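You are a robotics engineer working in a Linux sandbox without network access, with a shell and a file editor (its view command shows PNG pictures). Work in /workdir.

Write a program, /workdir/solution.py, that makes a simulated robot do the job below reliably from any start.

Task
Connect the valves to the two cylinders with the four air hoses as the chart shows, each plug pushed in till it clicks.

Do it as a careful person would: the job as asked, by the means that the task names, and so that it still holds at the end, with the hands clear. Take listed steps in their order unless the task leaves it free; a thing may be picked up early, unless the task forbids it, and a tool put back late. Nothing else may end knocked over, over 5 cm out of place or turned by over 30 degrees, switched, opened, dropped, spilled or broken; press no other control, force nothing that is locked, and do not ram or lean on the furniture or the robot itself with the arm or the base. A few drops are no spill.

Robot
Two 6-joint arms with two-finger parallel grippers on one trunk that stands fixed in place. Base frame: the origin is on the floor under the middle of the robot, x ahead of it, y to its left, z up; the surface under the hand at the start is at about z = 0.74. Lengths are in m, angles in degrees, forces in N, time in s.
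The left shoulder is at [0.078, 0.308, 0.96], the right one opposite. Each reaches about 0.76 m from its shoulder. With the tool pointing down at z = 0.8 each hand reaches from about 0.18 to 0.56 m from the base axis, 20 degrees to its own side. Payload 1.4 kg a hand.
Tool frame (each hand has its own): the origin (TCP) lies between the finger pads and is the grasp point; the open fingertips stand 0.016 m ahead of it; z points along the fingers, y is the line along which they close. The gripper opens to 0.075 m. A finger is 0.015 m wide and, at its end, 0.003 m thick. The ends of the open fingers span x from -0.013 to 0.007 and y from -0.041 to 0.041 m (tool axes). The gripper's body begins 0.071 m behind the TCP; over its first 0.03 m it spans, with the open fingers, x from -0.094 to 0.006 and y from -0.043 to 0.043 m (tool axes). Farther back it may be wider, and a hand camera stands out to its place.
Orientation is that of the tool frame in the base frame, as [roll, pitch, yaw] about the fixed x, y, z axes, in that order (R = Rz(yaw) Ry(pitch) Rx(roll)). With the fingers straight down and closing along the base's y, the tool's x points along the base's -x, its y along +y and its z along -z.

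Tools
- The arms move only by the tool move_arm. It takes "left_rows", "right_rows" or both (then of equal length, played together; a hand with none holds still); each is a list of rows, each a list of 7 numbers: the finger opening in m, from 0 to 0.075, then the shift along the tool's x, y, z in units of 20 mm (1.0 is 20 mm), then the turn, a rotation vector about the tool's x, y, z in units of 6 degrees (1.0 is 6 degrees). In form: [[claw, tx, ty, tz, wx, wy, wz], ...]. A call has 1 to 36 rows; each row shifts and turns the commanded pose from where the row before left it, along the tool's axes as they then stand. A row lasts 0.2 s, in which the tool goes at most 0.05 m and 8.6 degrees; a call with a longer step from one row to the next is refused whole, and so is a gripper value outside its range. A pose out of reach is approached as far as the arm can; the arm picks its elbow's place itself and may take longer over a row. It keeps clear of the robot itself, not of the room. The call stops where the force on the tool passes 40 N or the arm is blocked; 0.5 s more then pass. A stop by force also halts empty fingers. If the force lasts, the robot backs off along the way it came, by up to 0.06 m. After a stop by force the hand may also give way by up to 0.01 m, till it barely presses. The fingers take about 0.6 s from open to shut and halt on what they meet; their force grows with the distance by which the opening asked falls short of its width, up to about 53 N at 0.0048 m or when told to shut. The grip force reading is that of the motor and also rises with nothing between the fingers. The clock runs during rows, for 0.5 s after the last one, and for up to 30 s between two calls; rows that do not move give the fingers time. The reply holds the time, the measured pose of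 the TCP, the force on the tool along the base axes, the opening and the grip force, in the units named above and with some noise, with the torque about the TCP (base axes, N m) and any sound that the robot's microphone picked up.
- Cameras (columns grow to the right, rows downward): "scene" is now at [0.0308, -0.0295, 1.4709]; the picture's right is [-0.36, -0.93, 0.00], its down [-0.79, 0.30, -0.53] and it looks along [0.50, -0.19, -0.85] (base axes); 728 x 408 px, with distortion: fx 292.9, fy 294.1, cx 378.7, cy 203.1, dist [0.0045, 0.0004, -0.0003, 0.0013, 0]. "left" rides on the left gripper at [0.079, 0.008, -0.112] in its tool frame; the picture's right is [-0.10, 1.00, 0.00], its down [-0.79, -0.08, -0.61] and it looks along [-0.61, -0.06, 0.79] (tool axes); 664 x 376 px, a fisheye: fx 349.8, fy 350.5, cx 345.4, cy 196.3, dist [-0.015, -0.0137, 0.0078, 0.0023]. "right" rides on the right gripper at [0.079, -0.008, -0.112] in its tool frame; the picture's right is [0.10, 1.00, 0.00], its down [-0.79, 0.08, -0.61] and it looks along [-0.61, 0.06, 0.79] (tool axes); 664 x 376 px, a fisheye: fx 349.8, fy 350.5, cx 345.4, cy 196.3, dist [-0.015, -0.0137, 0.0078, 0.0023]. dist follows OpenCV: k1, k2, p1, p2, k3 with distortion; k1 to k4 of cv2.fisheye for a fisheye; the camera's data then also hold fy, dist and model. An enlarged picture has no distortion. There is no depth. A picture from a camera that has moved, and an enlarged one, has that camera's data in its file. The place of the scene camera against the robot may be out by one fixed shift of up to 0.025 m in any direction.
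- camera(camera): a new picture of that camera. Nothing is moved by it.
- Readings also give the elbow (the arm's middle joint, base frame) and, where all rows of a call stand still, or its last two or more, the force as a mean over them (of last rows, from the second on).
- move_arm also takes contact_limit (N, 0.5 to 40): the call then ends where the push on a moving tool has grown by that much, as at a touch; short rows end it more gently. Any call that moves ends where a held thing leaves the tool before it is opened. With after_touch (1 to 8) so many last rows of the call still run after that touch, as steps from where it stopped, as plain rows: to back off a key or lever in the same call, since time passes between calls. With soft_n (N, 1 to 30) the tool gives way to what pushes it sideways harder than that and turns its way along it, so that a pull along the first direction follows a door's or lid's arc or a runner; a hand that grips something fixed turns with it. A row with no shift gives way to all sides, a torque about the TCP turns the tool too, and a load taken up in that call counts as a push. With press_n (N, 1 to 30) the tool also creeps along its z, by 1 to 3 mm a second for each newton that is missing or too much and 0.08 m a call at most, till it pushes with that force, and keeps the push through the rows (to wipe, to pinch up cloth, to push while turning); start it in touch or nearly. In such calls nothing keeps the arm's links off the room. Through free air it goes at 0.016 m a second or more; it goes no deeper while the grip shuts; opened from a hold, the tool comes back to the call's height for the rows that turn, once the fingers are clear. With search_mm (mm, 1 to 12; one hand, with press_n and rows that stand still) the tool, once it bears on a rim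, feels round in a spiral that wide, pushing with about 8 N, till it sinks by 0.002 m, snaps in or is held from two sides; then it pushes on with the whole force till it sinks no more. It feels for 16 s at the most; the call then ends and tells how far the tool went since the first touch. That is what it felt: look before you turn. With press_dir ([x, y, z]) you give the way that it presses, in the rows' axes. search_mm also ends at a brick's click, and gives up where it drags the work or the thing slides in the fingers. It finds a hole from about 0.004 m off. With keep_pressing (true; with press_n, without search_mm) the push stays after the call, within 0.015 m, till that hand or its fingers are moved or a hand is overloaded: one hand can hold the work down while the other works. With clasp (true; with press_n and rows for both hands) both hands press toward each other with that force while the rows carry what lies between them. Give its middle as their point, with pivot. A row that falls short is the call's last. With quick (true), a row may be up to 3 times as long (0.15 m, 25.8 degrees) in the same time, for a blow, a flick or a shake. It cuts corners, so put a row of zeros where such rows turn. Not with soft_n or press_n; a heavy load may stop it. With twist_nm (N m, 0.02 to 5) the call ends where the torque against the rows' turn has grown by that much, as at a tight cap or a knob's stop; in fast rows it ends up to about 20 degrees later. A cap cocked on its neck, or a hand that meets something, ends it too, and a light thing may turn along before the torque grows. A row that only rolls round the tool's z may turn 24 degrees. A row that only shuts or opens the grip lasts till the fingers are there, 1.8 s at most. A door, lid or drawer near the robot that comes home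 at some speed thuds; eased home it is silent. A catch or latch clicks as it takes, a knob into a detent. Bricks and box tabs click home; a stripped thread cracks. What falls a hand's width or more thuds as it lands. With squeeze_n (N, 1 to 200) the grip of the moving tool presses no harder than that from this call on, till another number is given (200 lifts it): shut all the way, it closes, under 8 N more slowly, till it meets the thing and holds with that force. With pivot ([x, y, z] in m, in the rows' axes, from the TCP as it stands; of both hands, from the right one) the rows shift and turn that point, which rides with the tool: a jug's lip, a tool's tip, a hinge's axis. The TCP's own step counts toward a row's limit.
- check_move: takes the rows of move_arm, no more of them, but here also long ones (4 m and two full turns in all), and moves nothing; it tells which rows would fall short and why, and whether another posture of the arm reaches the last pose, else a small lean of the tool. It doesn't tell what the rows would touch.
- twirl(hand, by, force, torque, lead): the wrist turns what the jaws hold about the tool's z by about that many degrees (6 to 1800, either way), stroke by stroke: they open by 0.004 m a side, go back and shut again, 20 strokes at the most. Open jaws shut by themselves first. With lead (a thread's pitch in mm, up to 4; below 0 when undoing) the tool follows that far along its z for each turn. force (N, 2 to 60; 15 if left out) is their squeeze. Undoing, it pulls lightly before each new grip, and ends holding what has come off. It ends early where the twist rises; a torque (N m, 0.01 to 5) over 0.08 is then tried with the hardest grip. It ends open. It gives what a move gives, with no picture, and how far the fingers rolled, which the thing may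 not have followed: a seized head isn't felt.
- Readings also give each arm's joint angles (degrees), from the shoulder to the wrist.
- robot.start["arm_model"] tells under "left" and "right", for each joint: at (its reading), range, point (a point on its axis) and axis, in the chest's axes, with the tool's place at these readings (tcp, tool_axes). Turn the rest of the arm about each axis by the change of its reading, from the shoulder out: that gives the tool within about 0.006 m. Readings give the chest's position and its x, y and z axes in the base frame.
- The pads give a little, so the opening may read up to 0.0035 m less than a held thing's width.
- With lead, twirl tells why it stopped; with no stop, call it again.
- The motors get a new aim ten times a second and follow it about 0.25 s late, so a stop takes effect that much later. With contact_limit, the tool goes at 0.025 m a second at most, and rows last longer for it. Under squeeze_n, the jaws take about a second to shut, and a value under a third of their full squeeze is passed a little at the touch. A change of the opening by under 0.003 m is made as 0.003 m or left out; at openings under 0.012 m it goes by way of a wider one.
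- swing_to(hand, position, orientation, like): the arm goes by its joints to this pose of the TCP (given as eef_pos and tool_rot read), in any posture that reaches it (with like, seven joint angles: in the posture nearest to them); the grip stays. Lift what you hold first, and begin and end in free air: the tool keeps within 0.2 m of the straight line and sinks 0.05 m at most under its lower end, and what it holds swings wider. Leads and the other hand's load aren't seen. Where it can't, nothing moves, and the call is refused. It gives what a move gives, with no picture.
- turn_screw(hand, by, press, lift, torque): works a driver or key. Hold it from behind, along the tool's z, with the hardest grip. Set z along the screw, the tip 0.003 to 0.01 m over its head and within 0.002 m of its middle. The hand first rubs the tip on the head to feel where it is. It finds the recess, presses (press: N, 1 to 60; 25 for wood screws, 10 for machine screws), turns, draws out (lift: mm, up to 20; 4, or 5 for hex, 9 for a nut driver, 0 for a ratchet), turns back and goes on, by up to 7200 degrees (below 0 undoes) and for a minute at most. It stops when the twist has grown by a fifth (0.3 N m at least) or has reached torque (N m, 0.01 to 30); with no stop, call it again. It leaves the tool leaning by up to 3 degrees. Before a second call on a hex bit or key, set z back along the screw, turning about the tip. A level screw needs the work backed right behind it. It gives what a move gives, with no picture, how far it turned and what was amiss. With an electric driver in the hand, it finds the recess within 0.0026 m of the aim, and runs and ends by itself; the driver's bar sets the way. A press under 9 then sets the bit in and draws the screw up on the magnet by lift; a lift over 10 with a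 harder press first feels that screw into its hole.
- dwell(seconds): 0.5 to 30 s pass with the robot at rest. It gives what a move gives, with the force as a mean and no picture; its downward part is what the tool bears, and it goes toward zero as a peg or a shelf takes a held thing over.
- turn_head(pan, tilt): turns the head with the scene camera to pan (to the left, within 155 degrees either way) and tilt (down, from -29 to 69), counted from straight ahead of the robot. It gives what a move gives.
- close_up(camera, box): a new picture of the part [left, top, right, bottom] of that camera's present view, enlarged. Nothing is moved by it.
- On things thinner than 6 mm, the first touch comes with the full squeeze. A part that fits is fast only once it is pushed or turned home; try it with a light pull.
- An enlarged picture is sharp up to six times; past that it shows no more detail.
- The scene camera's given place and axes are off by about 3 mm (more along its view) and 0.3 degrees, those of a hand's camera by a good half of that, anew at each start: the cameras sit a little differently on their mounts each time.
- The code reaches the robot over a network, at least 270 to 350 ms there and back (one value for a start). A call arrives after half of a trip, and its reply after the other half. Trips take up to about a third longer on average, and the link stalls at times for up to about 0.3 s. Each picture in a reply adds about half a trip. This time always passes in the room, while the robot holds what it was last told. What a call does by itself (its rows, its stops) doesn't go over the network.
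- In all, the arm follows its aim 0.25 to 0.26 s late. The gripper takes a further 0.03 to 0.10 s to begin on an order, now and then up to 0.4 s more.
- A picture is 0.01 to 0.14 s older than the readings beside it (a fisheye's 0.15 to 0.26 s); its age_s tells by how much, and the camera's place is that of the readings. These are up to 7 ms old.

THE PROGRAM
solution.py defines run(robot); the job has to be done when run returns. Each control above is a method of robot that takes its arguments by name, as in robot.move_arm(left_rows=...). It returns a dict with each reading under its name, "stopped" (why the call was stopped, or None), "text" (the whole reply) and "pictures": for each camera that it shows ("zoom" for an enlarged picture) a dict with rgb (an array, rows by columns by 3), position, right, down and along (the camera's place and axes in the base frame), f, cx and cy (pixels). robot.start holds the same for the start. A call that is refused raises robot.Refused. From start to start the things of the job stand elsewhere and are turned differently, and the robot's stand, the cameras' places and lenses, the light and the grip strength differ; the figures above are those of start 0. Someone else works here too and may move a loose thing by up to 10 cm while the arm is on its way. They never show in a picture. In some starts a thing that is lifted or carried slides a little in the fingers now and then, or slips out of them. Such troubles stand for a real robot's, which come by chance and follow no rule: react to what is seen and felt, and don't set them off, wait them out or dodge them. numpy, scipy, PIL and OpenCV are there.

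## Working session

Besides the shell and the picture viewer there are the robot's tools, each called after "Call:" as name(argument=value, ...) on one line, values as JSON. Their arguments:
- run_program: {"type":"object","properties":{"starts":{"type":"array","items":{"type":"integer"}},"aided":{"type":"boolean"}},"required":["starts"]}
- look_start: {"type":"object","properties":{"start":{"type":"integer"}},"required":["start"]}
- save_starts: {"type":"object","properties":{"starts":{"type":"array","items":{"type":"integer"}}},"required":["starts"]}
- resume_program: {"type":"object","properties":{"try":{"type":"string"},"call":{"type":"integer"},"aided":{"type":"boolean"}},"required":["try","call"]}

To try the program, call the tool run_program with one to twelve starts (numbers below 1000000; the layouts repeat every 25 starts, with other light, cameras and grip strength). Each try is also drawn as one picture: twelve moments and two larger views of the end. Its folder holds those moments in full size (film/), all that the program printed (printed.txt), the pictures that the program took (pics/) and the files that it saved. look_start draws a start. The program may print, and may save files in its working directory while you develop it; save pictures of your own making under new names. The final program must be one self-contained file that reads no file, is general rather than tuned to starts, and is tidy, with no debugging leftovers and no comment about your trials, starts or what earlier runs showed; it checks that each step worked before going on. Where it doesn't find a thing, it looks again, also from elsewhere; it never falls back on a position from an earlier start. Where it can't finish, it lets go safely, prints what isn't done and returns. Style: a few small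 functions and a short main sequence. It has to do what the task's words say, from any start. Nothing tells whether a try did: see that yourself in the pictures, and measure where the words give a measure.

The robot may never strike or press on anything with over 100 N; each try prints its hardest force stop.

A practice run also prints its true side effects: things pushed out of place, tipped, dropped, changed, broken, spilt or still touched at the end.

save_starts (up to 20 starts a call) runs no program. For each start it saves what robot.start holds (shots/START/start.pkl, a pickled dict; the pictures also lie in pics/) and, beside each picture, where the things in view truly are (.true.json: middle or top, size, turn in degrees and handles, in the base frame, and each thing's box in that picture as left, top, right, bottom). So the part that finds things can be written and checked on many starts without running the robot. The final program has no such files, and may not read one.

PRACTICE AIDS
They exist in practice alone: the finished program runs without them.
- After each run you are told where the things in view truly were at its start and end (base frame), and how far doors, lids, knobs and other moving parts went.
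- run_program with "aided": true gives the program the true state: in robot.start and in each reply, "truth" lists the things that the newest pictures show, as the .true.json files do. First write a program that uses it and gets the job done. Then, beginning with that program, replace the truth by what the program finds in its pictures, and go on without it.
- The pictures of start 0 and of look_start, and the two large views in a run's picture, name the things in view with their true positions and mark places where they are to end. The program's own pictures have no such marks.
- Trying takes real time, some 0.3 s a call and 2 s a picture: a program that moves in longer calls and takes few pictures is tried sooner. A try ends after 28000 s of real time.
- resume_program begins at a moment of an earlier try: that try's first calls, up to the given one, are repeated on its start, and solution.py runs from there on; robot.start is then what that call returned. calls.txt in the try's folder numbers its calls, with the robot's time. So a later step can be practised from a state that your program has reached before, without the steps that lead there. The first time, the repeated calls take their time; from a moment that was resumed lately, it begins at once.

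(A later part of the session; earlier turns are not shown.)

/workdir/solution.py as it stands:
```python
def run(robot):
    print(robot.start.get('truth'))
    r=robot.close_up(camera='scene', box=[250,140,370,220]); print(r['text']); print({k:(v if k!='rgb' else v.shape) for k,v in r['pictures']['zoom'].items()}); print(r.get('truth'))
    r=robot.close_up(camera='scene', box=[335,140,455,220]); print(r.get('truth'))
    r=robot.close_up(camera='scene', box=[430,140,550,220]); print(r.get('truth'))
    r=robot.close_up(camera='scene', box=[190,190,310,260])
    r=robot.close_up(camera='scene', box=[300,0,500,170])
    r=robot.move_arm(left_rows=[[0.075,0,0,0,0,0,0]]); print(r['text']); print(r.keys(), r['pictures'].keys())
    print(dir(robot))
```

Call:
run_program(starts=[21], aided=true)

```text
start 21: the program ran to its end; ended at 3 s after 6 calls; force stops 0; side effects: none; picture: runs/003_start21/film.png
truly, at the start (base frame, m): blue air hose middle [0.555, 0.345, 0.744]; blue hose plug middle [0.395, 0.258, 0.749], turned 142.0 degrees; blue hose plug middle [0.737, 0.329, 0.749], turned -118.0 degrees; black air hose middle [0.604, -0.348, 0.744]; black hose plug middle [0.433, -0.286, 0.749], turned 47.0 degrees; black hose plug middle [0.782, -0.306, 0.749], turned -53.0 degrees; yellow air hose middle [0.549, 0.432, 0.744]; yellow hose plug middle [0.382, 0.359, 0.749], turned 137.0 degrees; yellow hose plug middle [0.728, 0.4, 0.749], turned -123.0 degrees; red air hose middle [0.508, -0.408, 0.744]; red hose plug middle [0.358, -0.305, 0.749], turned 32.0 degrees; red hose plug middle [0.69, -0.412, 0.749], turned -68.0 degrees
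truly, at the end (base frame, m): blue air hose middle [0.555, 0.345, 0.744]; blue hose plug middle [0.395, 0.258, 0.749], turned 142.0 degrees; blue hose plug middle [0.737, 0.329, 0.749], turned -118.0 degrees; black air hose middle [0.604, -0.348, 0.744]; black hose plug middle [0.433, -0.286, 0.749], turned 47.0 degrees; black hose plug middle [0.782, -0.306, 0.749], turned -53.0 degrees; yellow air hose middle [0.549, 0.432, 0.744]; yellow hose plug middle [0.382, 0.359, 0.749], turned 137.0 degrees; yellow hose plug middle [0.728, 0.4, 0.749], turned -123.0 degrees; red air hose middle [0.508, -0.408, 0.744]; red hose plug middle [0.358, -0.305, 0.749], turned 32.0 degrees; red hose plug middle [0.69, -0.412, 0.749], turned -68.0 degrees
0.02, 0.017, 0.05], 'yaw': 137.0, 'tilt': 90, 'foot_top_z': [0.74, 0.758]}, {'name': 'yellow hose plug', 'centre': [0.728, 0.4, 0.749], 'size': [0.02, 0.017, 0.05], 'yaw': -123.0, 'tilt': 90, 'foot_top_z': [0.74, 0.758]}, {'name': 'red air hose', 'centre': [0.508, -0.408, 0.744], 'corners': [[0.668, -0.421, 0.749], [0.668, -0.421, 0.749], [0.37, -0.325, 0.749], [0.37, -0.325, 0.749]], 'top_z': 0.749}, {'name': 'red hose plug', 'centre': [0.358, -0.305, 0.749], 'size': [0.02, 0.017, 0.05], 'yaw': 32.0, 'tilt': 90, 'foot_top_z': [0.74, 0.758]}, {'name': 'red hose plug', 'centre': [0.69, -0.412, 0.749], 'size': [0.02, 0.017, 0.05], 'yaw': -68.0, 'tilt': 90, 'foot_top_z': [0.74, 0.758]}]
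t: 3.1
left_eef_pos: [0.2729, 0.4461, 1.0286]
left_tool_rot: [179.2, 0.1, -179.7]
left_wrist_force: [0.1, 0.1, 0.4]
left_mean force: [0.28, -0.3, -0.4]
left_torque: [-0.01, -0.03, 0.01]
left_finger_gap: 0.075
left_grip_force: 0.0
left_joint angles: [-29.3, 5.6, 0.0, 87.6, 86.4, 90.7, -28.9]
left_elbow: [0.1, 0.3221, 1.223]
right_eef_pos: [0.2487, -0.479, 0.9873]
right_tool_rot: [-179.2, -0.1, 179.9]
right_wrist_force: [-0.9, 0.0, -0.9]
right_mean force: [-0.1, 0.04, -0.16]
right_torque: [-0.01, 0.0, 0.03]
right_finger_gap: 0.075
right_grip_force: 0.0
right_joint angles: [-37.2, 4.3, 0.0, 98.4, 76.8, 90.7, -37.1]
right_elbow: [0.0919, -0.3241, 1.2231]
left joints allow a turn about the tool's z of: [90.0, -160.0]
chest position: [0.0001, 0.0, 0.96]
chest axes: [[1.0, 0.0, 0.0], [0.0, 1.0, 0.0], [0.0, 0.0, 1.0]]
head pan, tilt: [0.1, 59.3]
dict_keys(['stopped', 'text', 't', 'left_eef_pos', 'left_tool_rot', 'left_wrist_force', 'left_mean force', 'left_torque', 'left_finger_gap', 'left_grip_force', 'left_joint angles', 'left_elbow', 'right_eef_pos', 'right_tool_rot', 'right_wrist_force', 'right_mean force', 'right_torque', 'right_finger_gap', 'right_grip_force', 'right_joint angles', 'right_elbow', "left joints allow a turn about the tool's z of", 'chest position', 'chest axes', 'head pan, tilt', 'truth', 'pictures']) dict_keys([])
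['Refused', '__class__', '__delattr__', '__dict__', '__dir__', '__doc__', '__eq__', '__firstlineno__', '__format__', '__ge__', '__getattr__', '__getattribute__', '__getstate__', '__gt__', '__hash__', '__init__', '__init_subclass__', '__le__', '__lt__', '__module__', '__ne__', '__new__', '__reduce__', '__reduce_ex__', '__repr__', '__setattr__', '__sizeof__', '__static_attributes__', '__str__', '__subclasshook__', '__weakref__', '_answer', '_n', 'start']
```

```bash
cd /workdir; ls -R runs; cat runs/003_start21/calls.txt; cut -c1-600 runs/003_start21/printed.txt | head -20; cat runs/003_start21/pics/001*.json | cut -c1-500
```

```text
runs:
003_start21

runs/003_start21:
calls.txt
film
film.png
pics
printed.txt
solution.py

runs/003_start21/film:
00_0s.png
01_0s.png
02_0s.png
03_0s.png
04_0s.png
05_0s.png
06_3s.png
07_3s.png
08_3s.png
09_3s.png
10_3s.png
11_3s.png

runs/003_start21/pics:
000_left.json
000_left.png
000_right.json
000_right.png
000_scene.json
000_scene.png
001_zoom.json
001_zoom.png
002_zoom.json
002_zoom.png
003_zoom.json
003_zoom.png
004_zoom.json
004_zoom.png
005_zoom.json
005_zoom.png
1 0.2 s close_up
2 0.6 s close_up
3 1.1 s close_up
4 1.5 s close_up
5 2.0 s close_up
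6 3.1 s move_arm
[{'name': 'blue air hose', 'centre': [0.555, 0.345, 0.744], 'corners': [[0.41, 0.277, 0.749], [0.716, 0.34, 0.749], [0.716, 0.34, 0.749], [0.41, 0.277, 0.749]], 'top_z': 0.749}, {'name': 'blue hose plug', 'centre': [0.395, 0.258, 0.749], 'size': [0.02, 0.017, 0.05], 'yaw': 142.0, 'tilt': 90, 'foot_top_z': [0.74, 0.758]}, {'name': 'blue hose plug', 'centre': [0.737, 0.329, 0.749], 'size': [0.02, 0.017, 0.05], 'yaw': -118.0, 'tilt': 90, 'foot_top_z': [0.74, 0.758]}, {'name': 'black air hose', 'centre': [0.604, -0.348, 0.744], 'corners': [[0.762, -0.32, 0.749], [0.762, -0.32, 0.749], [0.45, -0.30
5.13 times; it has an f, cx and cy of its own
{'position': array([3.4200e-02, 1.0000e-04, 1.4689e+00]), 'right': array([ 0.0021, -1.    ,  0.    ]), 'down': array([-0.8599, -0.0018, -0.5105]), 'along': array([ 0.5105,  0.0011, -0.8599]), 'f': 1703.8, 'cx': 716.5, 'cy': 322.0, 'age_s': 0.084, 'rgb': (409, 728, 3)}
[{'name': 'blue air hose', 'centre': [0.555, 0.345, 0.744], 'corners': [[0.41, 0.277, 0.749], [0.716, 0.34, 0.749], [0.716, 0.34, 0.749], [0.41, 0.277, 0.749]], 'top_z': 0.749}, {'name': 'blue hose plug', 'centre': [0.395, 0.258, 0.749], 'size': [0.02, 0.017, 0.05], 'yaw': 142.0, 'tilt': 90, 'foot_top_z': [0.74, 0.758]}, {'name': 'blue hose plug', 'centre': [0.737, 0.329, 0.749], 'size': [0.02, 0.017, 0.05], 'yaw': -118.0, 'tilt': 90, 'foot_top_z': [0.74, 0.758]}, {'name': 'black air hose', 'centre': [0.604, -0.348, 0.744], 'corners': [[0.762, -0.32, 0.749], [0.762, -0.32, 0.749], [0.45, -0.30
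[{'name': 'blue air hose', 'centre': [0.555, 0.345, 0.744], 'corners': [[0.41, 0.277, 0.749], [0.716, 0.34, 0.749], [0.716, 0.34, 0.749], [0.41, 0.277, 0.749]], 'top_z': 0.749}, {'name': 'blue hose plug', 'centre': [0.395, 0.258, 0.749], 'size': [0.02, 0.017, 0.05], 'yaw': 142.0, 'tilt': 90, 'foot_top_z': [0.74, 0.758]}, {'name': 'blue hose plug', 'centre': [0.737, 0.329, 0.749], 'size': [0.02, 0.017, 0.05], 'yaw': -118.0, 'tilt': 90, 'foot_top_z': [0.74, 0.758]}, {'name': 'black air hose', 'centre': [0.604, -0.348, 0.744], 'corners': [[0.762, -0.32, 0.749], [0.762, -0.32, 0.749], [0.45, -0.30
[{'name': 'blue air hose', 'centre': [0.555, 0.345, 0.744], 'corners': [[0.41, 0.277, 0.749], [0.716, 0.34, 0.749], [0.716, 0.34, 0.749], [0.41, 0.277, 0.749]], 'top_z': 0.749}, {'name': 'blue hose plug', 'centre': [0.395, 0.258, 0.749], 'size': [0.02, 0.017, 0.05], 'yaw': 142.0, 'tilt': 90, 'foot_top_z': [0.74, 0.758]}, {'name': 'blue hose plug', 'centre': [0.737, 0.329, 0.749], 'size': [0.02, 0.017, 0.05], 'yaw': -118.0, 'tilt': 90, 'foot_top_z': [0.74, 0.758]}, {'name': 'black air hose', 'centre': [0.604, -0.348, 0.744], 'corners': [[0.762, -0.32, 0.749], [0.762, -0.32, 0.749], [0.45, -0.30
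t: 3.1
left_eef_pos: [0.2729, 0.4461, 1.0286]
left_tool_rot: [179.2, 0.1, -179.7]
left_wrist_force: [0.1, 0.1, 0.4]
left_mean force: [0.28, -0.3, -0.4]
left_torque: [-0.01, -0.03, 0.01]
left_finger_gap: 0.075
left_grip_force: 0.0
left_joint angles: [-29.3, 5.6, 0.0, 87.6, 86.4, 90.7, -28.9]
left_elbow: [0.1, 0.3221, 1.223]
right_eef_pos: [0.2487, -0.479, 0.9873]
right_tool_rot: [-179.2, -0.1, 179.9]
right_wrist_force: [-0.9, 0.0, -0.9]
right_mean force: [-0.1, 0.04, -0.16]
{"position": [0.0342, 0.0001, 1.4689], "right": [0.0021, -1.0, 0.0], "down": [-0.8599, -0.0018, -0.5105], "along": [0.5105, 0.0011, -0.8599], "f": 1703.8, "cx": 716.5, "cy": 322.0, "age_s": 0.084}
```

View /workdir/runs/003_start21/film.png

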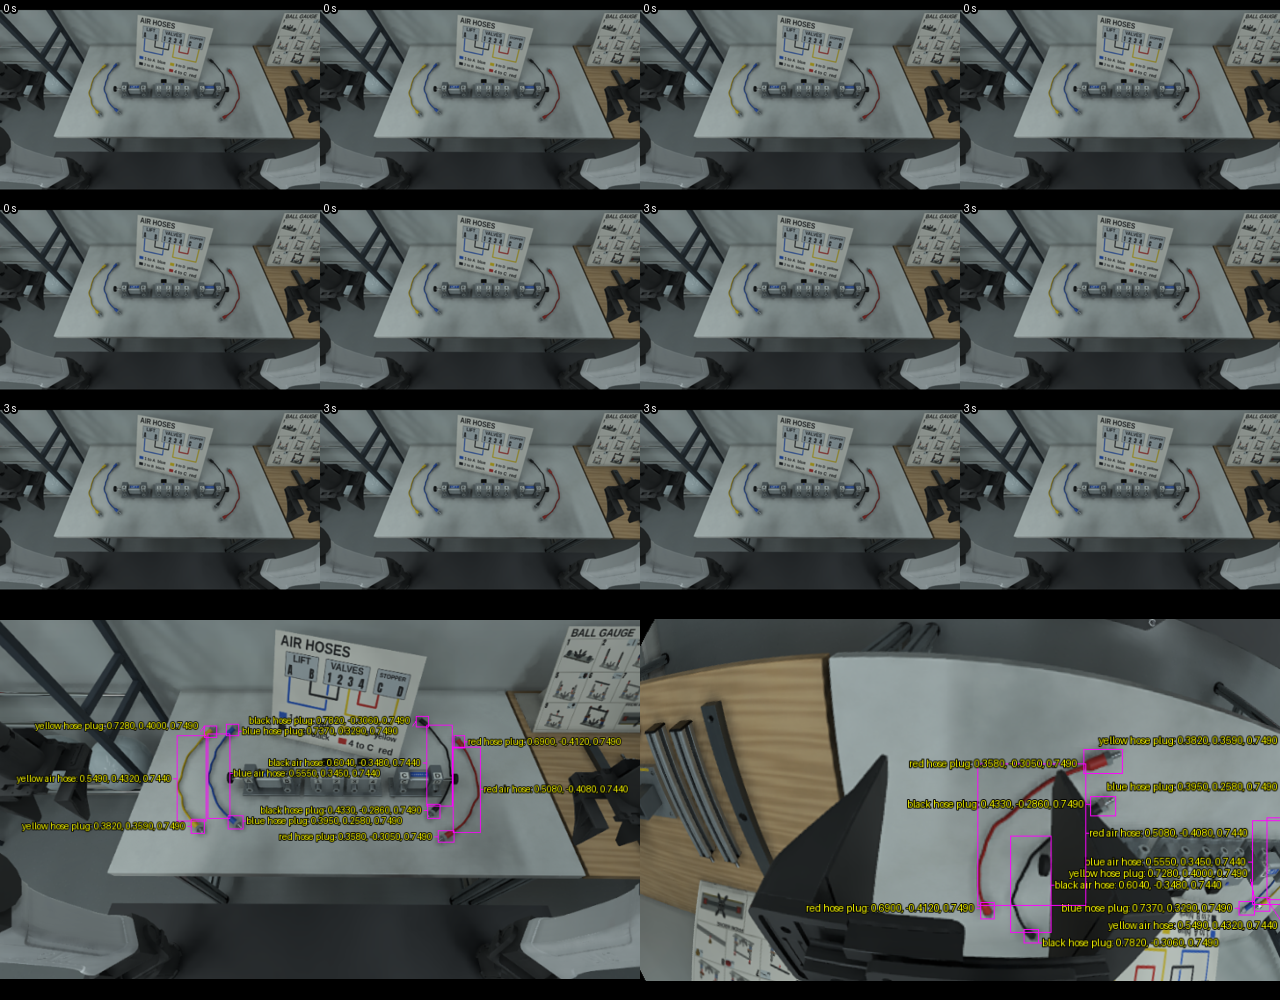

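```bash
cd /workdir; cat > dev/mont.py <<'E'
import sys
from PIL import Image, ImageDraw
def mont(files,out,cols=2,scale=1.0):
    ims=[Image.open(f).convert('RGB') if isinstance(f,str) else Image.fromarray(f) for f in files]
    ims=[i.resize((int(i.width*scale),int(i.height*scale)),Image.LANCZOS) if scale!=1 else i for i in ims]
    w=max(i.width for i in ims);h=max(i.height for i in ims)
    rows=(len(ims)+cols-1)//cols
    M=Image.new('RGB',(w*cols,h*rows))
    for k,i in enumerate(ims):
        if isinstance(files[k],str): ImageDraw.Draw(i).text((2,2),'/'.join(files[k].split('/')[-3::2]),fill=(255,255,0))
        M.paste(i,((k%cols)*w,(k//cols)*h))
    M.save(out)
if __name__=='__main__':
    mont(sys.argv[3:],'/workdir/dev/m.png',int(sys.argv[1]),float(sys.argv[2]))
E
python3 dev/mont.py 2 1 runs/003_start21/pics/00[1-5]_zoom.png
```

```text
(no output)
```

View /workdir/dev/m.png

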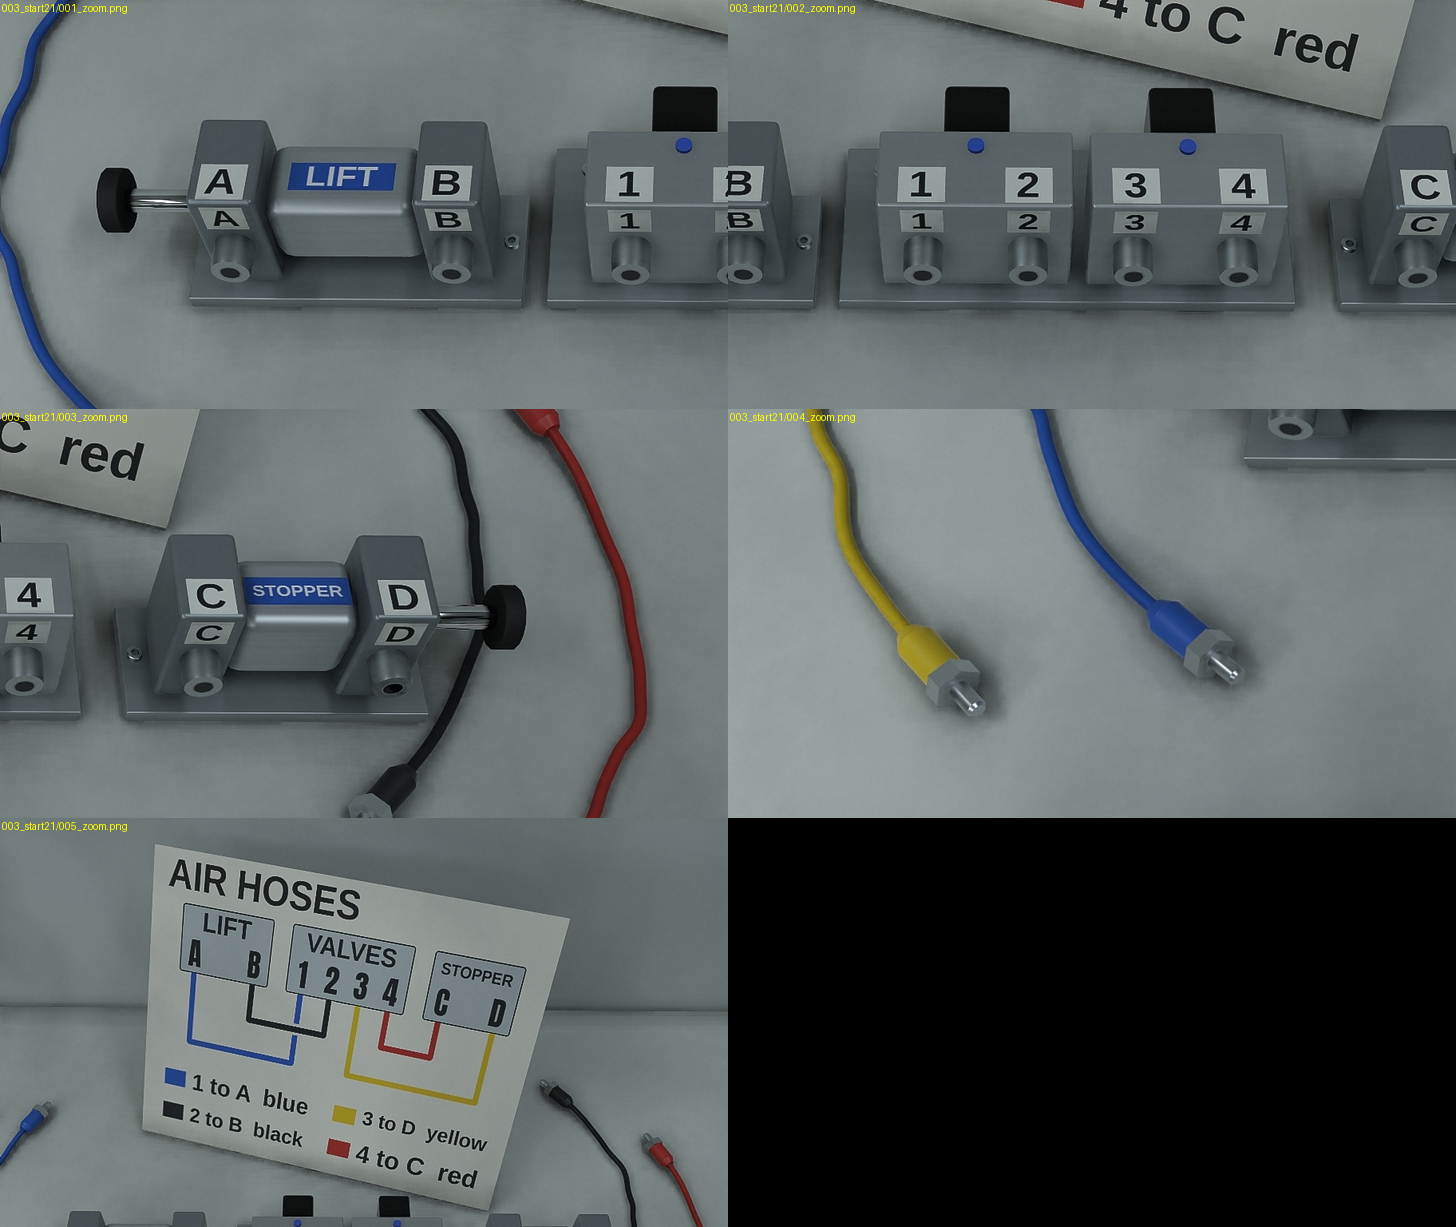

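```bash
cd /workdir; cat > dev/base0.py <<'E'
import numpy as np
from scipy.spatial.transform import Rotation as Rot
np.set_printoptions(precision=4,suppress=True,linewidth=200)
def pose(r,h): return np.array(r[h+'_eef_pos']), Rot.from_euler('xyz',r[h+'_tool_rot'],degrees=True).as_matrix()
DOWN=np.diag([-1.,1,-1])
def tool(yaw=0,tilt=0,roll=0): return Rot.from_euler('ZXY',[yaw,roll,-tilt],degrees=True).as_matrix()@DOWN
def rows_between(p0,R0,p1,R1,g,step=0.03,turn=6,n=None):
    w=Rot.from_matrix(R0.T@R1).as_rotvec()
    n=n or max(1,int(np.ceil(max(np.linalg.norm(p1-p0)/step,np.degrees(np.linalg.norm(w))/turn))))
    rows=[];R=R0
    for i in range(n):
        rows.append([g,*(R.T@(p1-p0)/n/0.02),*(np.degrees(w)/n/6)])
        R=R@Rot.from_rotvec(w/n).as_matrix()
    return [[float(x) for x in r] for r in rows]
class Bot:
    def __init__(s,robot):
        s.robot=robot;s.r=robot.start
        s.cmd={h:pose(s.r,h) for h in('left','right')}; s.g={h:0.075 for h in s.cmd}
    def go(s,h,p,R=None,g=None,step=0.03,hold=0,quiet=False,**kw):
        if g is not None: s.g[h]=g
        R=s.cmd[h][1] if R is None else R
        p=np.array(p,float)
        rows=rows_between(*s.cmd[h],p,R,s.g[h],step)+[[s.g[h],0,0,0,0,0,0]]*hold
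        s.r=s.robot.move_arm(**{h+'_rows':rows},**kw)
        s.cmd[h]=(p,R)
        pm,Rm=pose(s.r,h)
        if not quiet: print(s.r['t'],h,'cmd',p,'err mm',((pm-p)*1000).round(1),'rot',np.degrees(Rot.from_matrix(Rm@R.T).as_rotvec()).round(1),'F',s.r[h+'_wrist_force'],'gap',s.r[h+'_finger_gap'],s.r['stopped'],s.r[h+'_joint angles'])
        return s.r
def project(pic,P):
    d=np.asarray(P,float)-pic['position'];x,y,z=d@pic['right'],d@pic['down'],d@pic['along']
    if pic.get('model')=='fisheye':
        r=np.hypot(x,y);t=np.arctan2(r,z);k=pic['dist'];td=t*(1+k[0]*t**2+k[1]*t**4+k[2]*t**6+k[3]*t**8)
        x,y=x/r*td,y/r*td
    else: x,y=x/z,y/z
    return np.stack([pic['f']*x+pic['cx'],pic.get('fy',pic['f'])*y+pic['cy']],-1)
def zoom(robot,cam,pic,P,z):
    u,v=project(pic,P);H,W=pic['rgb'].shape[:2];w,h=W/z/2,H/z/2
    u=np.clip(u,w,W-w);v=np.clip(v,h,H-h)
    return robot.close_up(camera=cam,box=[int(round(x)) for x in(u-w,v-h,u+w,v+h)])['pictures']['zoom']
E
cat dev/base0.py > solution.py; cat >> solution.py <<'E'
def run(robot):
    b=Bot(robot)
    b.go('left',[0.22,0.55,1.0],tool())
    b.go('right',[0.22,-0.55,1.0],tool())
    r=robot.turn_head(pan=0,tilt=55); print(r['pictures'].keys())
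    pic=robot.camera(camera='scene')['pictures']['scene']
    t=[x for x in robot.start['truth'] if x['name']=='blue air hose'][0]
    zoom(robot,'scene',pic,[0.52,t['centre'][1],0.76],6)
    y=t['centre'][1]
    b.go('left',[0.3,y,0.9],tool(0,20))
    b.go('left',[0.42,y,0.80],tool(0,40))
    for i in range(3): b.go('left',[0.42,y,0.80],tool(0,40))
    pic=robot.camera(camera='left')['pictures']['left']
    zoom(robot,'left',pic,[0.52,y,0.76],2)
    for ax in range(3):
      p=np.array([0.42,y,0.80])
      for d in [1]*6+[-1]*6:
        p[ax]+=d*0.001
        b.go('left',p)
E
```

```text
(no output)
```

Call:
run_program(starts=[0], aided=true)

```text
start 0: the program ran to its end; ended at 56 s after 48 calls; force stops 0; side effects: none; picture: runs/004_start0/film.png
truly, at the start (base frame, m): blue air hose middle [0.582, 0.168, 0.747]; blue hose plug middle [0.408, 0.113, 0.749], turned 134.0 degrees; blue hose plug middle [0.756, 0.138, 0.749], turned -126.0 degrees; black air hose middle [0.569, -0.488, 0.744]; black hose plug middle [0.387, -0.47, 0.749], turned 61.0 degrees; yellow air hose middle [0.53, 0.297, 0.744]; yellow hose plug middle [0.379, 0.195, 0.749], turned 147.0 degrees; yellow hose plug middle [0.713, 0.298, 0.749], turned -113.0 degrees; red air hose middle [0.481, -0.556, 0.744]; red hose plug middle [0.319, -0.473, 0.749], turned 39.0 degrees; red hose plug middle [0.662, -0.537, 0.749], turned -60.0 degrees; hose chart middle [0.7, -0.125, 0.873], turned -96.0 degrees
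truly, at the end (base frame, m): blue air hose middle [0.582, 0.168, 0.747]; blue hose plug middle [0.408, 0.113, 0.749], turned 134.0 degrees; blue hose plug middle [0.756, 0.138, 0.749], turned -126.0 degrees; black air hose middle [0.569, -0.488, 0.744]; black hose plug middle [0.387, -0.47, 0.749], turned 61.0 degrees; black hose plug middle [0.73, -0.402, 0.749], turned -39.0 degrees; yellow air hose middle [0.53, 0.297, 0.744]; yellow hose plug middle [0.379, 0.195, 0.749], turned 147.0 degrees; yellow hose plug middle [0.713, 0.298, 0.749], turned -113.0 degrees; red air hose middle [0.481, -0.556, 0.744]; red hose plug middle [0.319, -0.473, 0.749], turned 39.0 degrees; red hose plug middle [0.662, -0.537, 0.749], turned -60.0 degrees; hose chart middle [0.7, -0.125, 0.873], turned -96.0 degrees
left cmd [0.42  0.171 0.8  ] err mm [ 0.2  1.1 -0.6] rot [0.1 0.2 0.1] F [0.1, -0.3, 0.2] gap 0.075 None [24.0, 19.7, 0.0, 134.3, -11.3, 105.2, 18.9]
40.8 left cmd [0.42 0.17 0.8 ] err mm [ 0.   1.7 -0.5] rot [0.1 0.2 0.1] F [1.0, 0.2, -0.2] gap 0.075 None [24.1, 19.7, 0.0, 134.3, -11.3, 105.2, 19.0]
41.8 left cmd [0.42  0.169 0.8  ] err mm [-0.5  1.6 -0.5] rot [ 0.1  0.4 -0. ] F [-0.7, 0.0, -0.2] gap 0.075 None [24.3, 19.7, 0.0, 134.3, -11.0, 105.3, 19.1]
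42.8 left cmd [0.42  0.168 0.8  ] err mm [-0.6  1.7 -0.1] rot [ 0.   0.3 -0. ] F [0.0, 0.5, 0.5] gap 0.075 None [24.4, 19.7, 0.0, 134.2, -11.0, 105.3, 19.2]
43.9 left cmd [0.42  0.168 0.801] err mm [-0.5  1.6 -1. ] rot [ 0.   0.3 -0. ] F [0.0, 0.4, 0.2] gap 0.075 None [24.4, 19.7, 0.0, 134.2, -11.0, 105.3, 19.2]
44.9 left cmd [0.42  0.168 0.802] err mm [-0.8  1.  -1.6] rot [ 0.   0.3 -0. ] F [0.8, 1.0, -1.1] gap 0.075 None [24.6, 19.6, 0.0, 134.2, -10.9, 105.4, 19.3]
46.0 left cmd [0.42  0.168 0.803] err mm [-1.5  0.9 -2. ] rot [ 0.   0.3 -0.1] F [-0.2, 0.4, -0.2] gap 0.075 None [24.6, 19.4, 0.0, 134.2, -10.6, 105.4, 19.4]
47.0 left cmd [0.42  0.168 0.804] err mm [-1.4  1.2 -2.5] rot [-0.   0.4 -0. ] F [-0.9, -0.1, 0.1] gap 0.075 None [24.6, 19.3, 0.0, 134.2, -10.5, 105.4, 19.4]
48.1 left cmd [0.42  0.168 0.805] err mm [-1.6  0.9 -1.9] rot [0.1 0.4 0.1] F [0.1, 0.0, -0.6] gap 0.075 None [24.6, 19.0, 0.0, 134.1, -10.0, 105.4, 19.4]
49.1 left cmd [0.42  0.168 0.806] err mm [-0.8  2.4 -2. ] rot [0.1 0.4 0.2] F [-0.9, 0.4, -0.5] gap 0.075 None [24.4, 18.8, 0.0, 133.9, -9.7, 105.4, 19.4]
50.2 left cmd [0.42  0.168 0.805] err mm [-1.5  0.8 -0.9] rot [0.1 0.4 0.1] F [0.3, -0.4, -0.7] gap 0.075 None [24.6, 18.9, 0.0, 133.9, -9.7, 105.4, 19.4]
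51.2 left cmd [0.42  0.168 0.804] err mm [-1.4  0.6  0.1] rot [-0.   0.4 -0. ] F [-0.9, 0.1, -0.2] gap 0.075 None [24.6, 18.9, 0.0, 133.9, -9.8, 105.4, 19.4]
52.3 left cmd [0.42  0.168 0.803] err mm [-1.   0.3  1.3] rot [0.  0.3 0. ] F [0.0, 0.2, 0.2] gap 0.075 None [24.7, 18.9, 0.0, 133.9, -9.9, 105.4, 19.4]
53.4 left cmd [0.42  0.168 0.802] err mm [-0.2  0.3  1. ] rot [-0.1  0.1  0. ] F [0.7, 0.4, 0.2] gap 0.075 None [24.6, 19.2, 0.0, 133.9, -10.4, 105.4, 19.4]
54.5 left cmd [0.42  0.168 0.801] err mm [-0.4  0.   1.8] rot [-0.2 -0.  -0. ] F [-0.1, -1.0, 0.9] gap 0.075 None [24.7, 19.2, 0.0, 134.1, -10.6, 105.4, 19.5]
55.6 left cmd [0.42  0.168 0.8  ] err mm [-0.7  0.4  0.2] rot [ 0.   0.3 -0. ] F [0.4, 0.7, 0.2] gap 0.075 None [24.6, 19.7, 0.0, 134.1, -10.8, 105.4, 19.4]
```

```bash
cd /workdir; cut -c1-125 runs/004_start0/printed.txt | head -34; python3 dev/mont.py 2 1 runs/004_start0/pics/00[1-5]_*.png
```

```text
1.7 left cmd [0.22 0.55 1.  ] err mm [-2.3 -0.1  2. ] rot [ 0.2 -0.1  0.3] F [-0.4, -1.2, -1.1] gap 0.075 None [-51.1, 10.7, 
4.8 right cmd [ 0.22 -0.55  1.  ] err mm [-1.   0.1  1.7] rot [ 0.   0.3 -0.3] F [-0.5, 1.7, -1.5] gap 0.075 None [-50.8, 11.
dict_keys([])
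11.2 left cmd [0.3   0.168 0.9  ] err mm [0.6 0.3 0.8] rot [-0.1  0.2  0.1] F [-1.5, 2.1, -0.6] gap 0.075 None [30.2, -4.3, 0
13.3 left cmd [0.42  0.168 0.8  ] err mm [-0.4 -1.   0.9] rot [-0.1  0.3  0.2] F [-0.9, 0.2, -0.1] gap 0.075 None [24.8, 19.7
14.3 left cmd [0.42  0.168 0.8  ] err mm [-0.6 -1.4  0.9] rot [-0.1  0.3  0.1] F [-0.2, -0.8, 0.4] gap 0.075 None [24.9, 19.7
15.4 left cmd [0.42  0.168 0.8  ] err mm [-0.6 -1.4  0.9] rot [-0.1  0.3  0.1] F [-0.6, -0.4, 1.0] gap 0.075 None [24.9, 19.7
16.4 left cmd [0.42  0.168 0.8  ] err mm [-0.6 -1.4  0.9] rot [-0.1  0.3  0.1] F [0.0, 0.5, 0.4] gap 0.075 None [24.9, 19.7, 
18.5 left cmd [0.421 0.168 0.8  ] err mm [-1.2 -0.7 -0.1] rot [-0.   0.4  0.2] F [-0.2, 0.0, 0.3] gap 0.075 None [24.8, 19.9,
19.6 left cmd [0.422 0.168 0.8  ] err mm [-0.3 -0.7  1.3] rot [-0.1  0.2  0.2] F [-0.8, 0.2, -1.1] gap 0.075 None [24.7, 19.9
20.7 left cmd [0.423 0.168 0.8  ] err mm [-1.3 -0.8  1.2] rot [-0.1  0.2  0.2] F [-0.3, -0.9, 0.5] gap 0.075 None [24.7, 19.9
21.7 left cmd [0.424 0.168 0.8  ] err mm [-0.5 -1.2  1.6] rot [-0.1  0.1  0.2] F [-1.7, 0.3, 1.3] gap 0.075 None [24.7, 20.0,
22.7 left cmd [0.425 0.168 0.8  ] err mm [-0.5 -1.3  2.4] rot [-0.1 -0.   0.2] F [-0.1, 0.4, 0.6] gap 0.075 None [24.6, 20.1,
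23.8 left cmd [0.426 0.168 0.8  ] err mm [-0.3 -1.   1. ] rot [-0.   0.1  0.3] F [-0.6, 1.0, 0.9] gap 0.075 None [24.5, 20.5,
24.8 left cmd [0.425 0.168 0.8  ] err mm [ 0.4 -1.3  1. ] rot [-0.   0.1  0.2] F [0.6, -0.4, 0.2] gap 0.075 None [24.5, 20.5,
25.9 left cmd [0.424 0.168 0.8  ] err mm [ 1.3 -0.9  0.9] rot [0.1 0.2 0.2] F [1.1, 0.3, 0.9] gap 0.075 None [24.5, 20.5, 0.0
27.0 left cmd [0.423 0.168 0.8  ] err mm [ 0.5 -0.3 -0.2] rot [0.2 0.3 0.2] F [0.5, -0.1, -0.4] gap 0.075 None [24.5, 20.5, 0
28.0 left cmd [0.422 0.168 0.8  ] err mm [-0.2  0.1 -1.1] rot [0.2 0.4 0. ] F [0.1, -0.6, -0.1] gap 0.075 None [24.6, 20.4, 0
29.1 left cmd [0.421 0.168 0.8  ] err mm [-1.  -0.6 -0.8] rot [0.2 0.4 0. ] F [0.0, 0.1, 0.6] gap 0.075 None [24.8, 20.1, 0.0
30.1 left cmd [0.42  0.168 0.8  ] err mm [-0.5  0.4 -0.8] rot [0.2 0.4 0. ] F [0.7, -0.6, 0.4] gap 0.075 None [24.7, 20.0, 0.
31.1 left cmd [0.42  0.169 0.8  ] err mm [-0.8 -0.3 -1.2] rot [0.2 0.4 0. ] F [1.1, -0.9, -0.3] gap 0.075 None [24.7, 20.0, 0
32.2 left cmd [0.42 0.17 0.8 ] err mm [-0.3 -0.6 -1. ] rot [0.2 0.3 0.1] F [-1.0, 0.0, 0.1] gap 0.075 None [24.5, 20.0, 0.0, 
33.3 left cmd [0.42  0.171 0.8  ] err mm [ 0.1 -1.  -1. ] rot [0.2 0.3 0.1] F [0.6, -0.5, -0.6] gap 0.075 None [24.4, 20.0, 0
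34.4 left cmd [0.42  0.172 0.8  ] err mm [ 0.5 -0.2 -0.1] rot [0.2 0.3 0.2] F [0.6, 0.2, -0.1] gap 0.075 None [24.1, 19.8, 0.
35.5 left cmd [0.42  0.173 0.8  ] err mm [ 0.2 -0.4 -1. ] rot [0.2 0.2 0.2] F [0.2, -0.1, -0.2] gap 0.075 None [24.0, 19.8, 0
36.5 left cmd [0.42  0.174 0.8  ] err mm [ 0.8 -0.3 -0.8] rot [0.2 0.3 0.2] F [0.0, -0.1, 0.5] gap 0.075 None [23.7, 19.8, 0.
37.6 left cmd [0.42  0.173 0.8  ] err mm [ 0.2  0.2 -0.6] rot [0.2 0.3 0.1] F [0.2, -0.9, -0.1] gap 0.075 None [23.9, 19.7, 0
38.6 left cmd [0.42  0.172 0.8  ] err mm [ 0.2  1.2 -0.6] rot [0.2 0.3 0.1] F [0.7, 0.4, -0.6] gap 0.075 None [23.9, 19.7, 0.
39.7 left cmd [0.42  0.171 0.8  ] err mm [ 0.2  1.1 -0.6] rot [0.1 0.2 0.1] F [0.1, -0.3, 0.2] gap 0.075 None [24.0, 19.7, 0.
40.8 left cmd [0.42 0.17 0.8 ] err mm [ 0.   1.7 -0.5] rot [0.1 0.2 0.1] F [1.0, 0.2, -0.2] gap 0.075 None [24.1, 19.7, 0.0, 
41.8 left cmd [0.42  0.169 0.8  ] err mm [-0.5  1.6 -0.5] rot [ 0.1  0.4 -0. ] F [-0.7, 0.0, -0.2] gap 0.075 None [24.3, 19.7
42.8 left cmd [0.42  0.168 0.8  ] err mm [-0.6  1.7 -0.1] rot [ 0.   0.3 -0. ] F [0.0, 0.5, 0.5] gap 0.075 None [24.4, 19.7, 
43.9 left cmd [0.42  0.168 0.801] err mm [-0.5  1.6 -1. ] rot [ 0.   0.3 -0. ] F [0.0, 0.4, 0.2] gap 0.075 None [24.4, 19.7, 
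44.9 left cmd [0.42  0.168 0.802] err mm [-0.8  1.  -1.6] rot [ 0.   0.3 -0. ] F [0.8, 1.0, -1.1] gap 0.075 None [24.6, 19.6,
```

View /workdir/dev/m.png

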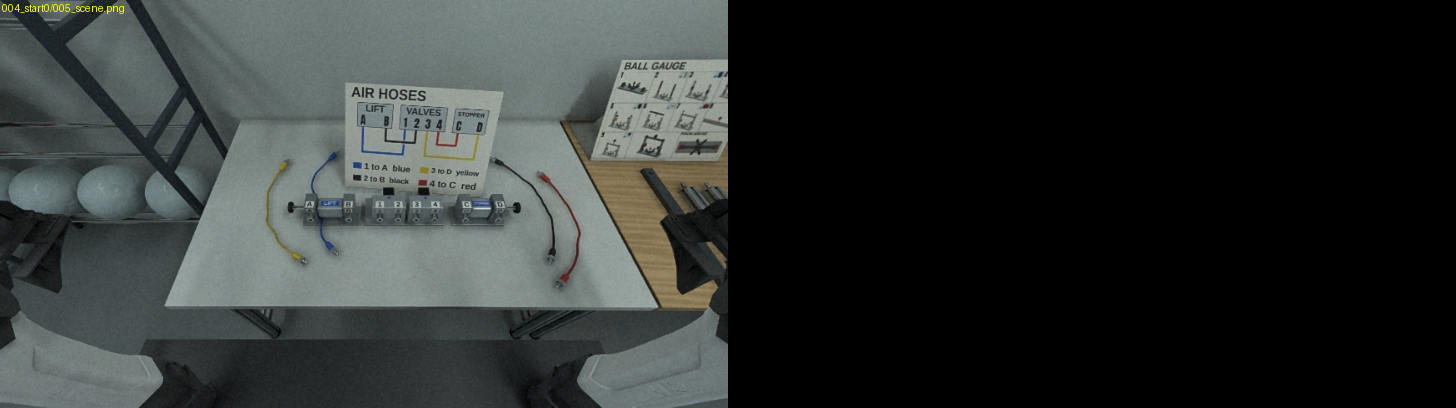

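```bash
cd /workdir; ls runs/004_start0/pics/*.png; python3 dev/mont.py 2 1 $(ls runs/004_start0/pics/*.png | tail -3)
```

```text
runs/004_start0/pics/000_left.png
runs/004_start0/pics/000_right.png
runs/004_start0/pics/000_scene.png
runs/004_start0/pics/005_scene.png
runs/004_start0/pics/006_zoom.png
runs/004_start0/pics/013_left.png
runs/004_start0/pics/014_zoom.png
```

View /workdir/dev/m.png

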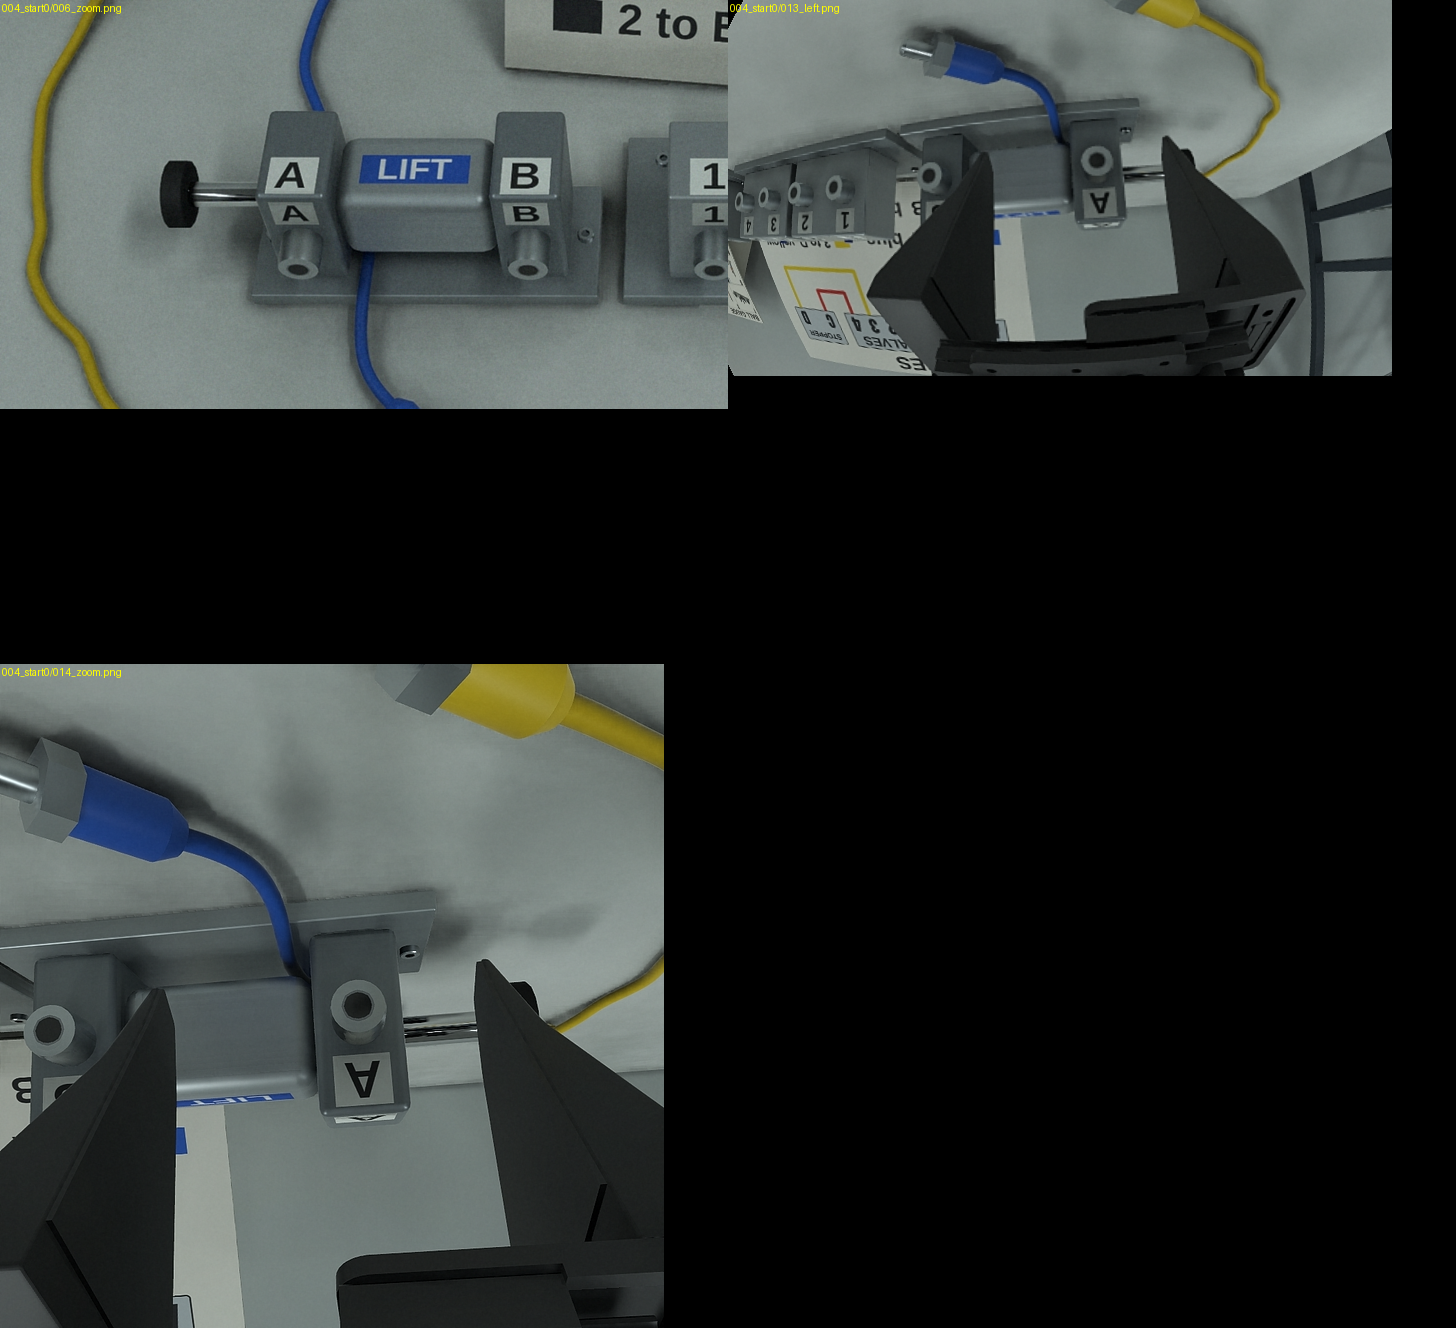

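```bash
cd /workdir; cat > dev/util.py <<'E'
import numpy as np, json, cv2, glob, sys, os, pickle
from PIL import Image
sys.path.insert(0,'/workdir/dev')
from mont import mont
np.set_printoptions(precision=4,suppress=True,linewidth=200)
def load(f):
    f=glob.glob(f)[0]
    p=json.load(open(f[:-4]+'.json'))
    for k in('position','right','down','along','dist'):
        if k in p:p[k]=np.array(p[k])
    p['rgb']=np.array(Image.open(f).convert('RGB'));return p
def ray(p,uv):
    uv=np.asarray(uv,float)
    x=(uv[...,0]-p['cx'])/p['f'];y=(uv[...,1]-p['cy'])/p.get('fy',p['f'])
    return x[...,None]*p['right']+y[...,None]*p['down']+p['along']
def onplane(p,uv,val,ax=2):
    d=ray(p,uv);return p['position']+d*((val-p['position'][ax])/d[...,ax])[...,None]
E
python3 -c "
import sys;sys.path.insert(0,'dev')
from util import *
p=load('runs/003_start21/pics/004_zoom.png')
for n,pts in dict(y=[(903-728,627-409),(981-728,714-409)],b=[(1152-728,606-409),(1242-728,681-409)]).items():
  P=onplane(p,pts,0.749);print(n,P,P.mean(0),np.linalg.norm(P[0]-P[1]))
p=load('runs/003_start21/pics/001_zoom.png')
a=onplane(p,(450,307),0.74);print('plate front',a)
b=onplane(p,(450,299),a[0],0);print('plate top',b)
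c=onplane(p,(490,279),b[2]);print('block foot',c)
d=onplane(p,[(415,201),(483,201),(188,200),(258,200)],c[0],0);print('block top',d)
e=onplane(p,(450,122),d[0,2]);print('block rear',e)
print('label',onplane(p,[(423,167),(472,198)],d[0,2]),onplane(p,[(427,206),(472,229)],c[0],0))
f=onplane(p,(452,243),c[0],0);print('port base',f)
print('port face',onplane(p,[(452,274),(229,272),(433,274),(471,274),(631,275)],f[2]))
p=load('runs/003_start21/pics/002_zoom.png')
print(onplane(p,[(744-728,274),(922-728,275),(1027-728,276),(1132-728,277),(1238-728,277),(1417-728,278)],f[2]))
p=load('runs/003_start21/pics/003_zoom.png')
print(onplane(p,[(24,686-409),(203,687-409),(393,688-409)],f[2]))
print(load('runs/004_start0/pics/014_zoom.png')|{'rgb':0},load('runs/004_start0/pics/013_left.png')|{'rgb':0})
"
```

```text
y [[0.3928 0.39   0.749 ]
 [0.3539 0.3489 0.749 ]] [0.3734 0.3694 0.749 ] 0.056618057907171955
b [[0.4028 0.289  0.749 ]
 [0.3687 0.2462 0.749 ]] [0.3857 0.2676 0.749 ] 0.05473806158453526
plate front [0.4754 0.1343 0.74  ]
plate top [0.4754 0.1333 0.7477]
block foot [0.4871 0.1143 0.7477]
block top [[0.4871 0.1414 0.8158]
 [0.4871 0.1097 0.8159]
 [0.4871 0.2469 0.8163]
 [0.4871 0.2143 0.8164]]
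block rear [0.5331 0.1289 0.8158]
label [[0.5066 0.1394 0.8158]
 [0.4889 0.115  0.8158]] [[0.4871 0.1364 0.8117]
 [0.4871 0.1177 0.7925]]
port base [0.4871 0.1289 0.7803]
port face [[0.4694 0.1275 0.7803]
 [0.4703 0.2342 0.7803]
 [0.4694 0.1365 0.7803]
 [0.4694 0.1184 0.7803]
 [0.469  0.0419 0.7803]]
[[ 0.4696  0.1275  0.7803]
 [ 0.4692  0.0425  0.7803]
 [ 0.4687 -0.0076  0.7803]
 [ 0.4683 -0.0577  0.7803]
 [ 0.4684 -0.1083  0.7803]
 [ 0.468  -0.1936  0.7803]]
[[ 0.4684 -0.1085  0.7803]
 [ 0.468  -0.1938  0.7803]
 [ 0.4676 -0.2843  0.7803]]
{'position': array([0.2879, 0.1757, 0.8367]), 'right': array([0.072 , 0.9957, 0.0595]), 'down': array([ 0.2164, -0.0738,  0.9735]), 'along': array([ 0.9737, -0.0572, -0.2207]), 'f': 608.1, 'cx': 316.1, 'cy': 403.4, 'age_s': 0.201, 'rgb': 0} {'position': array([0.2879, 0.1757, 0.8367]), 'right': array([0.072 , 0.9957, 0.0595]), 'down': array([ 0.2164, -0.0738,  0.9735]), 'along': array([ 0.9737, -0.0573, -0.2207]), 'f': 349.8, 'cx': 345.4, 'cy': 196.3, 'fy': 350.5, 'dist': array([-0.015 , -0.0137,  0.0078,  0.0023]), 'model': 'fisheye', 'age_s': 0.182, 'rgb': 0}
```

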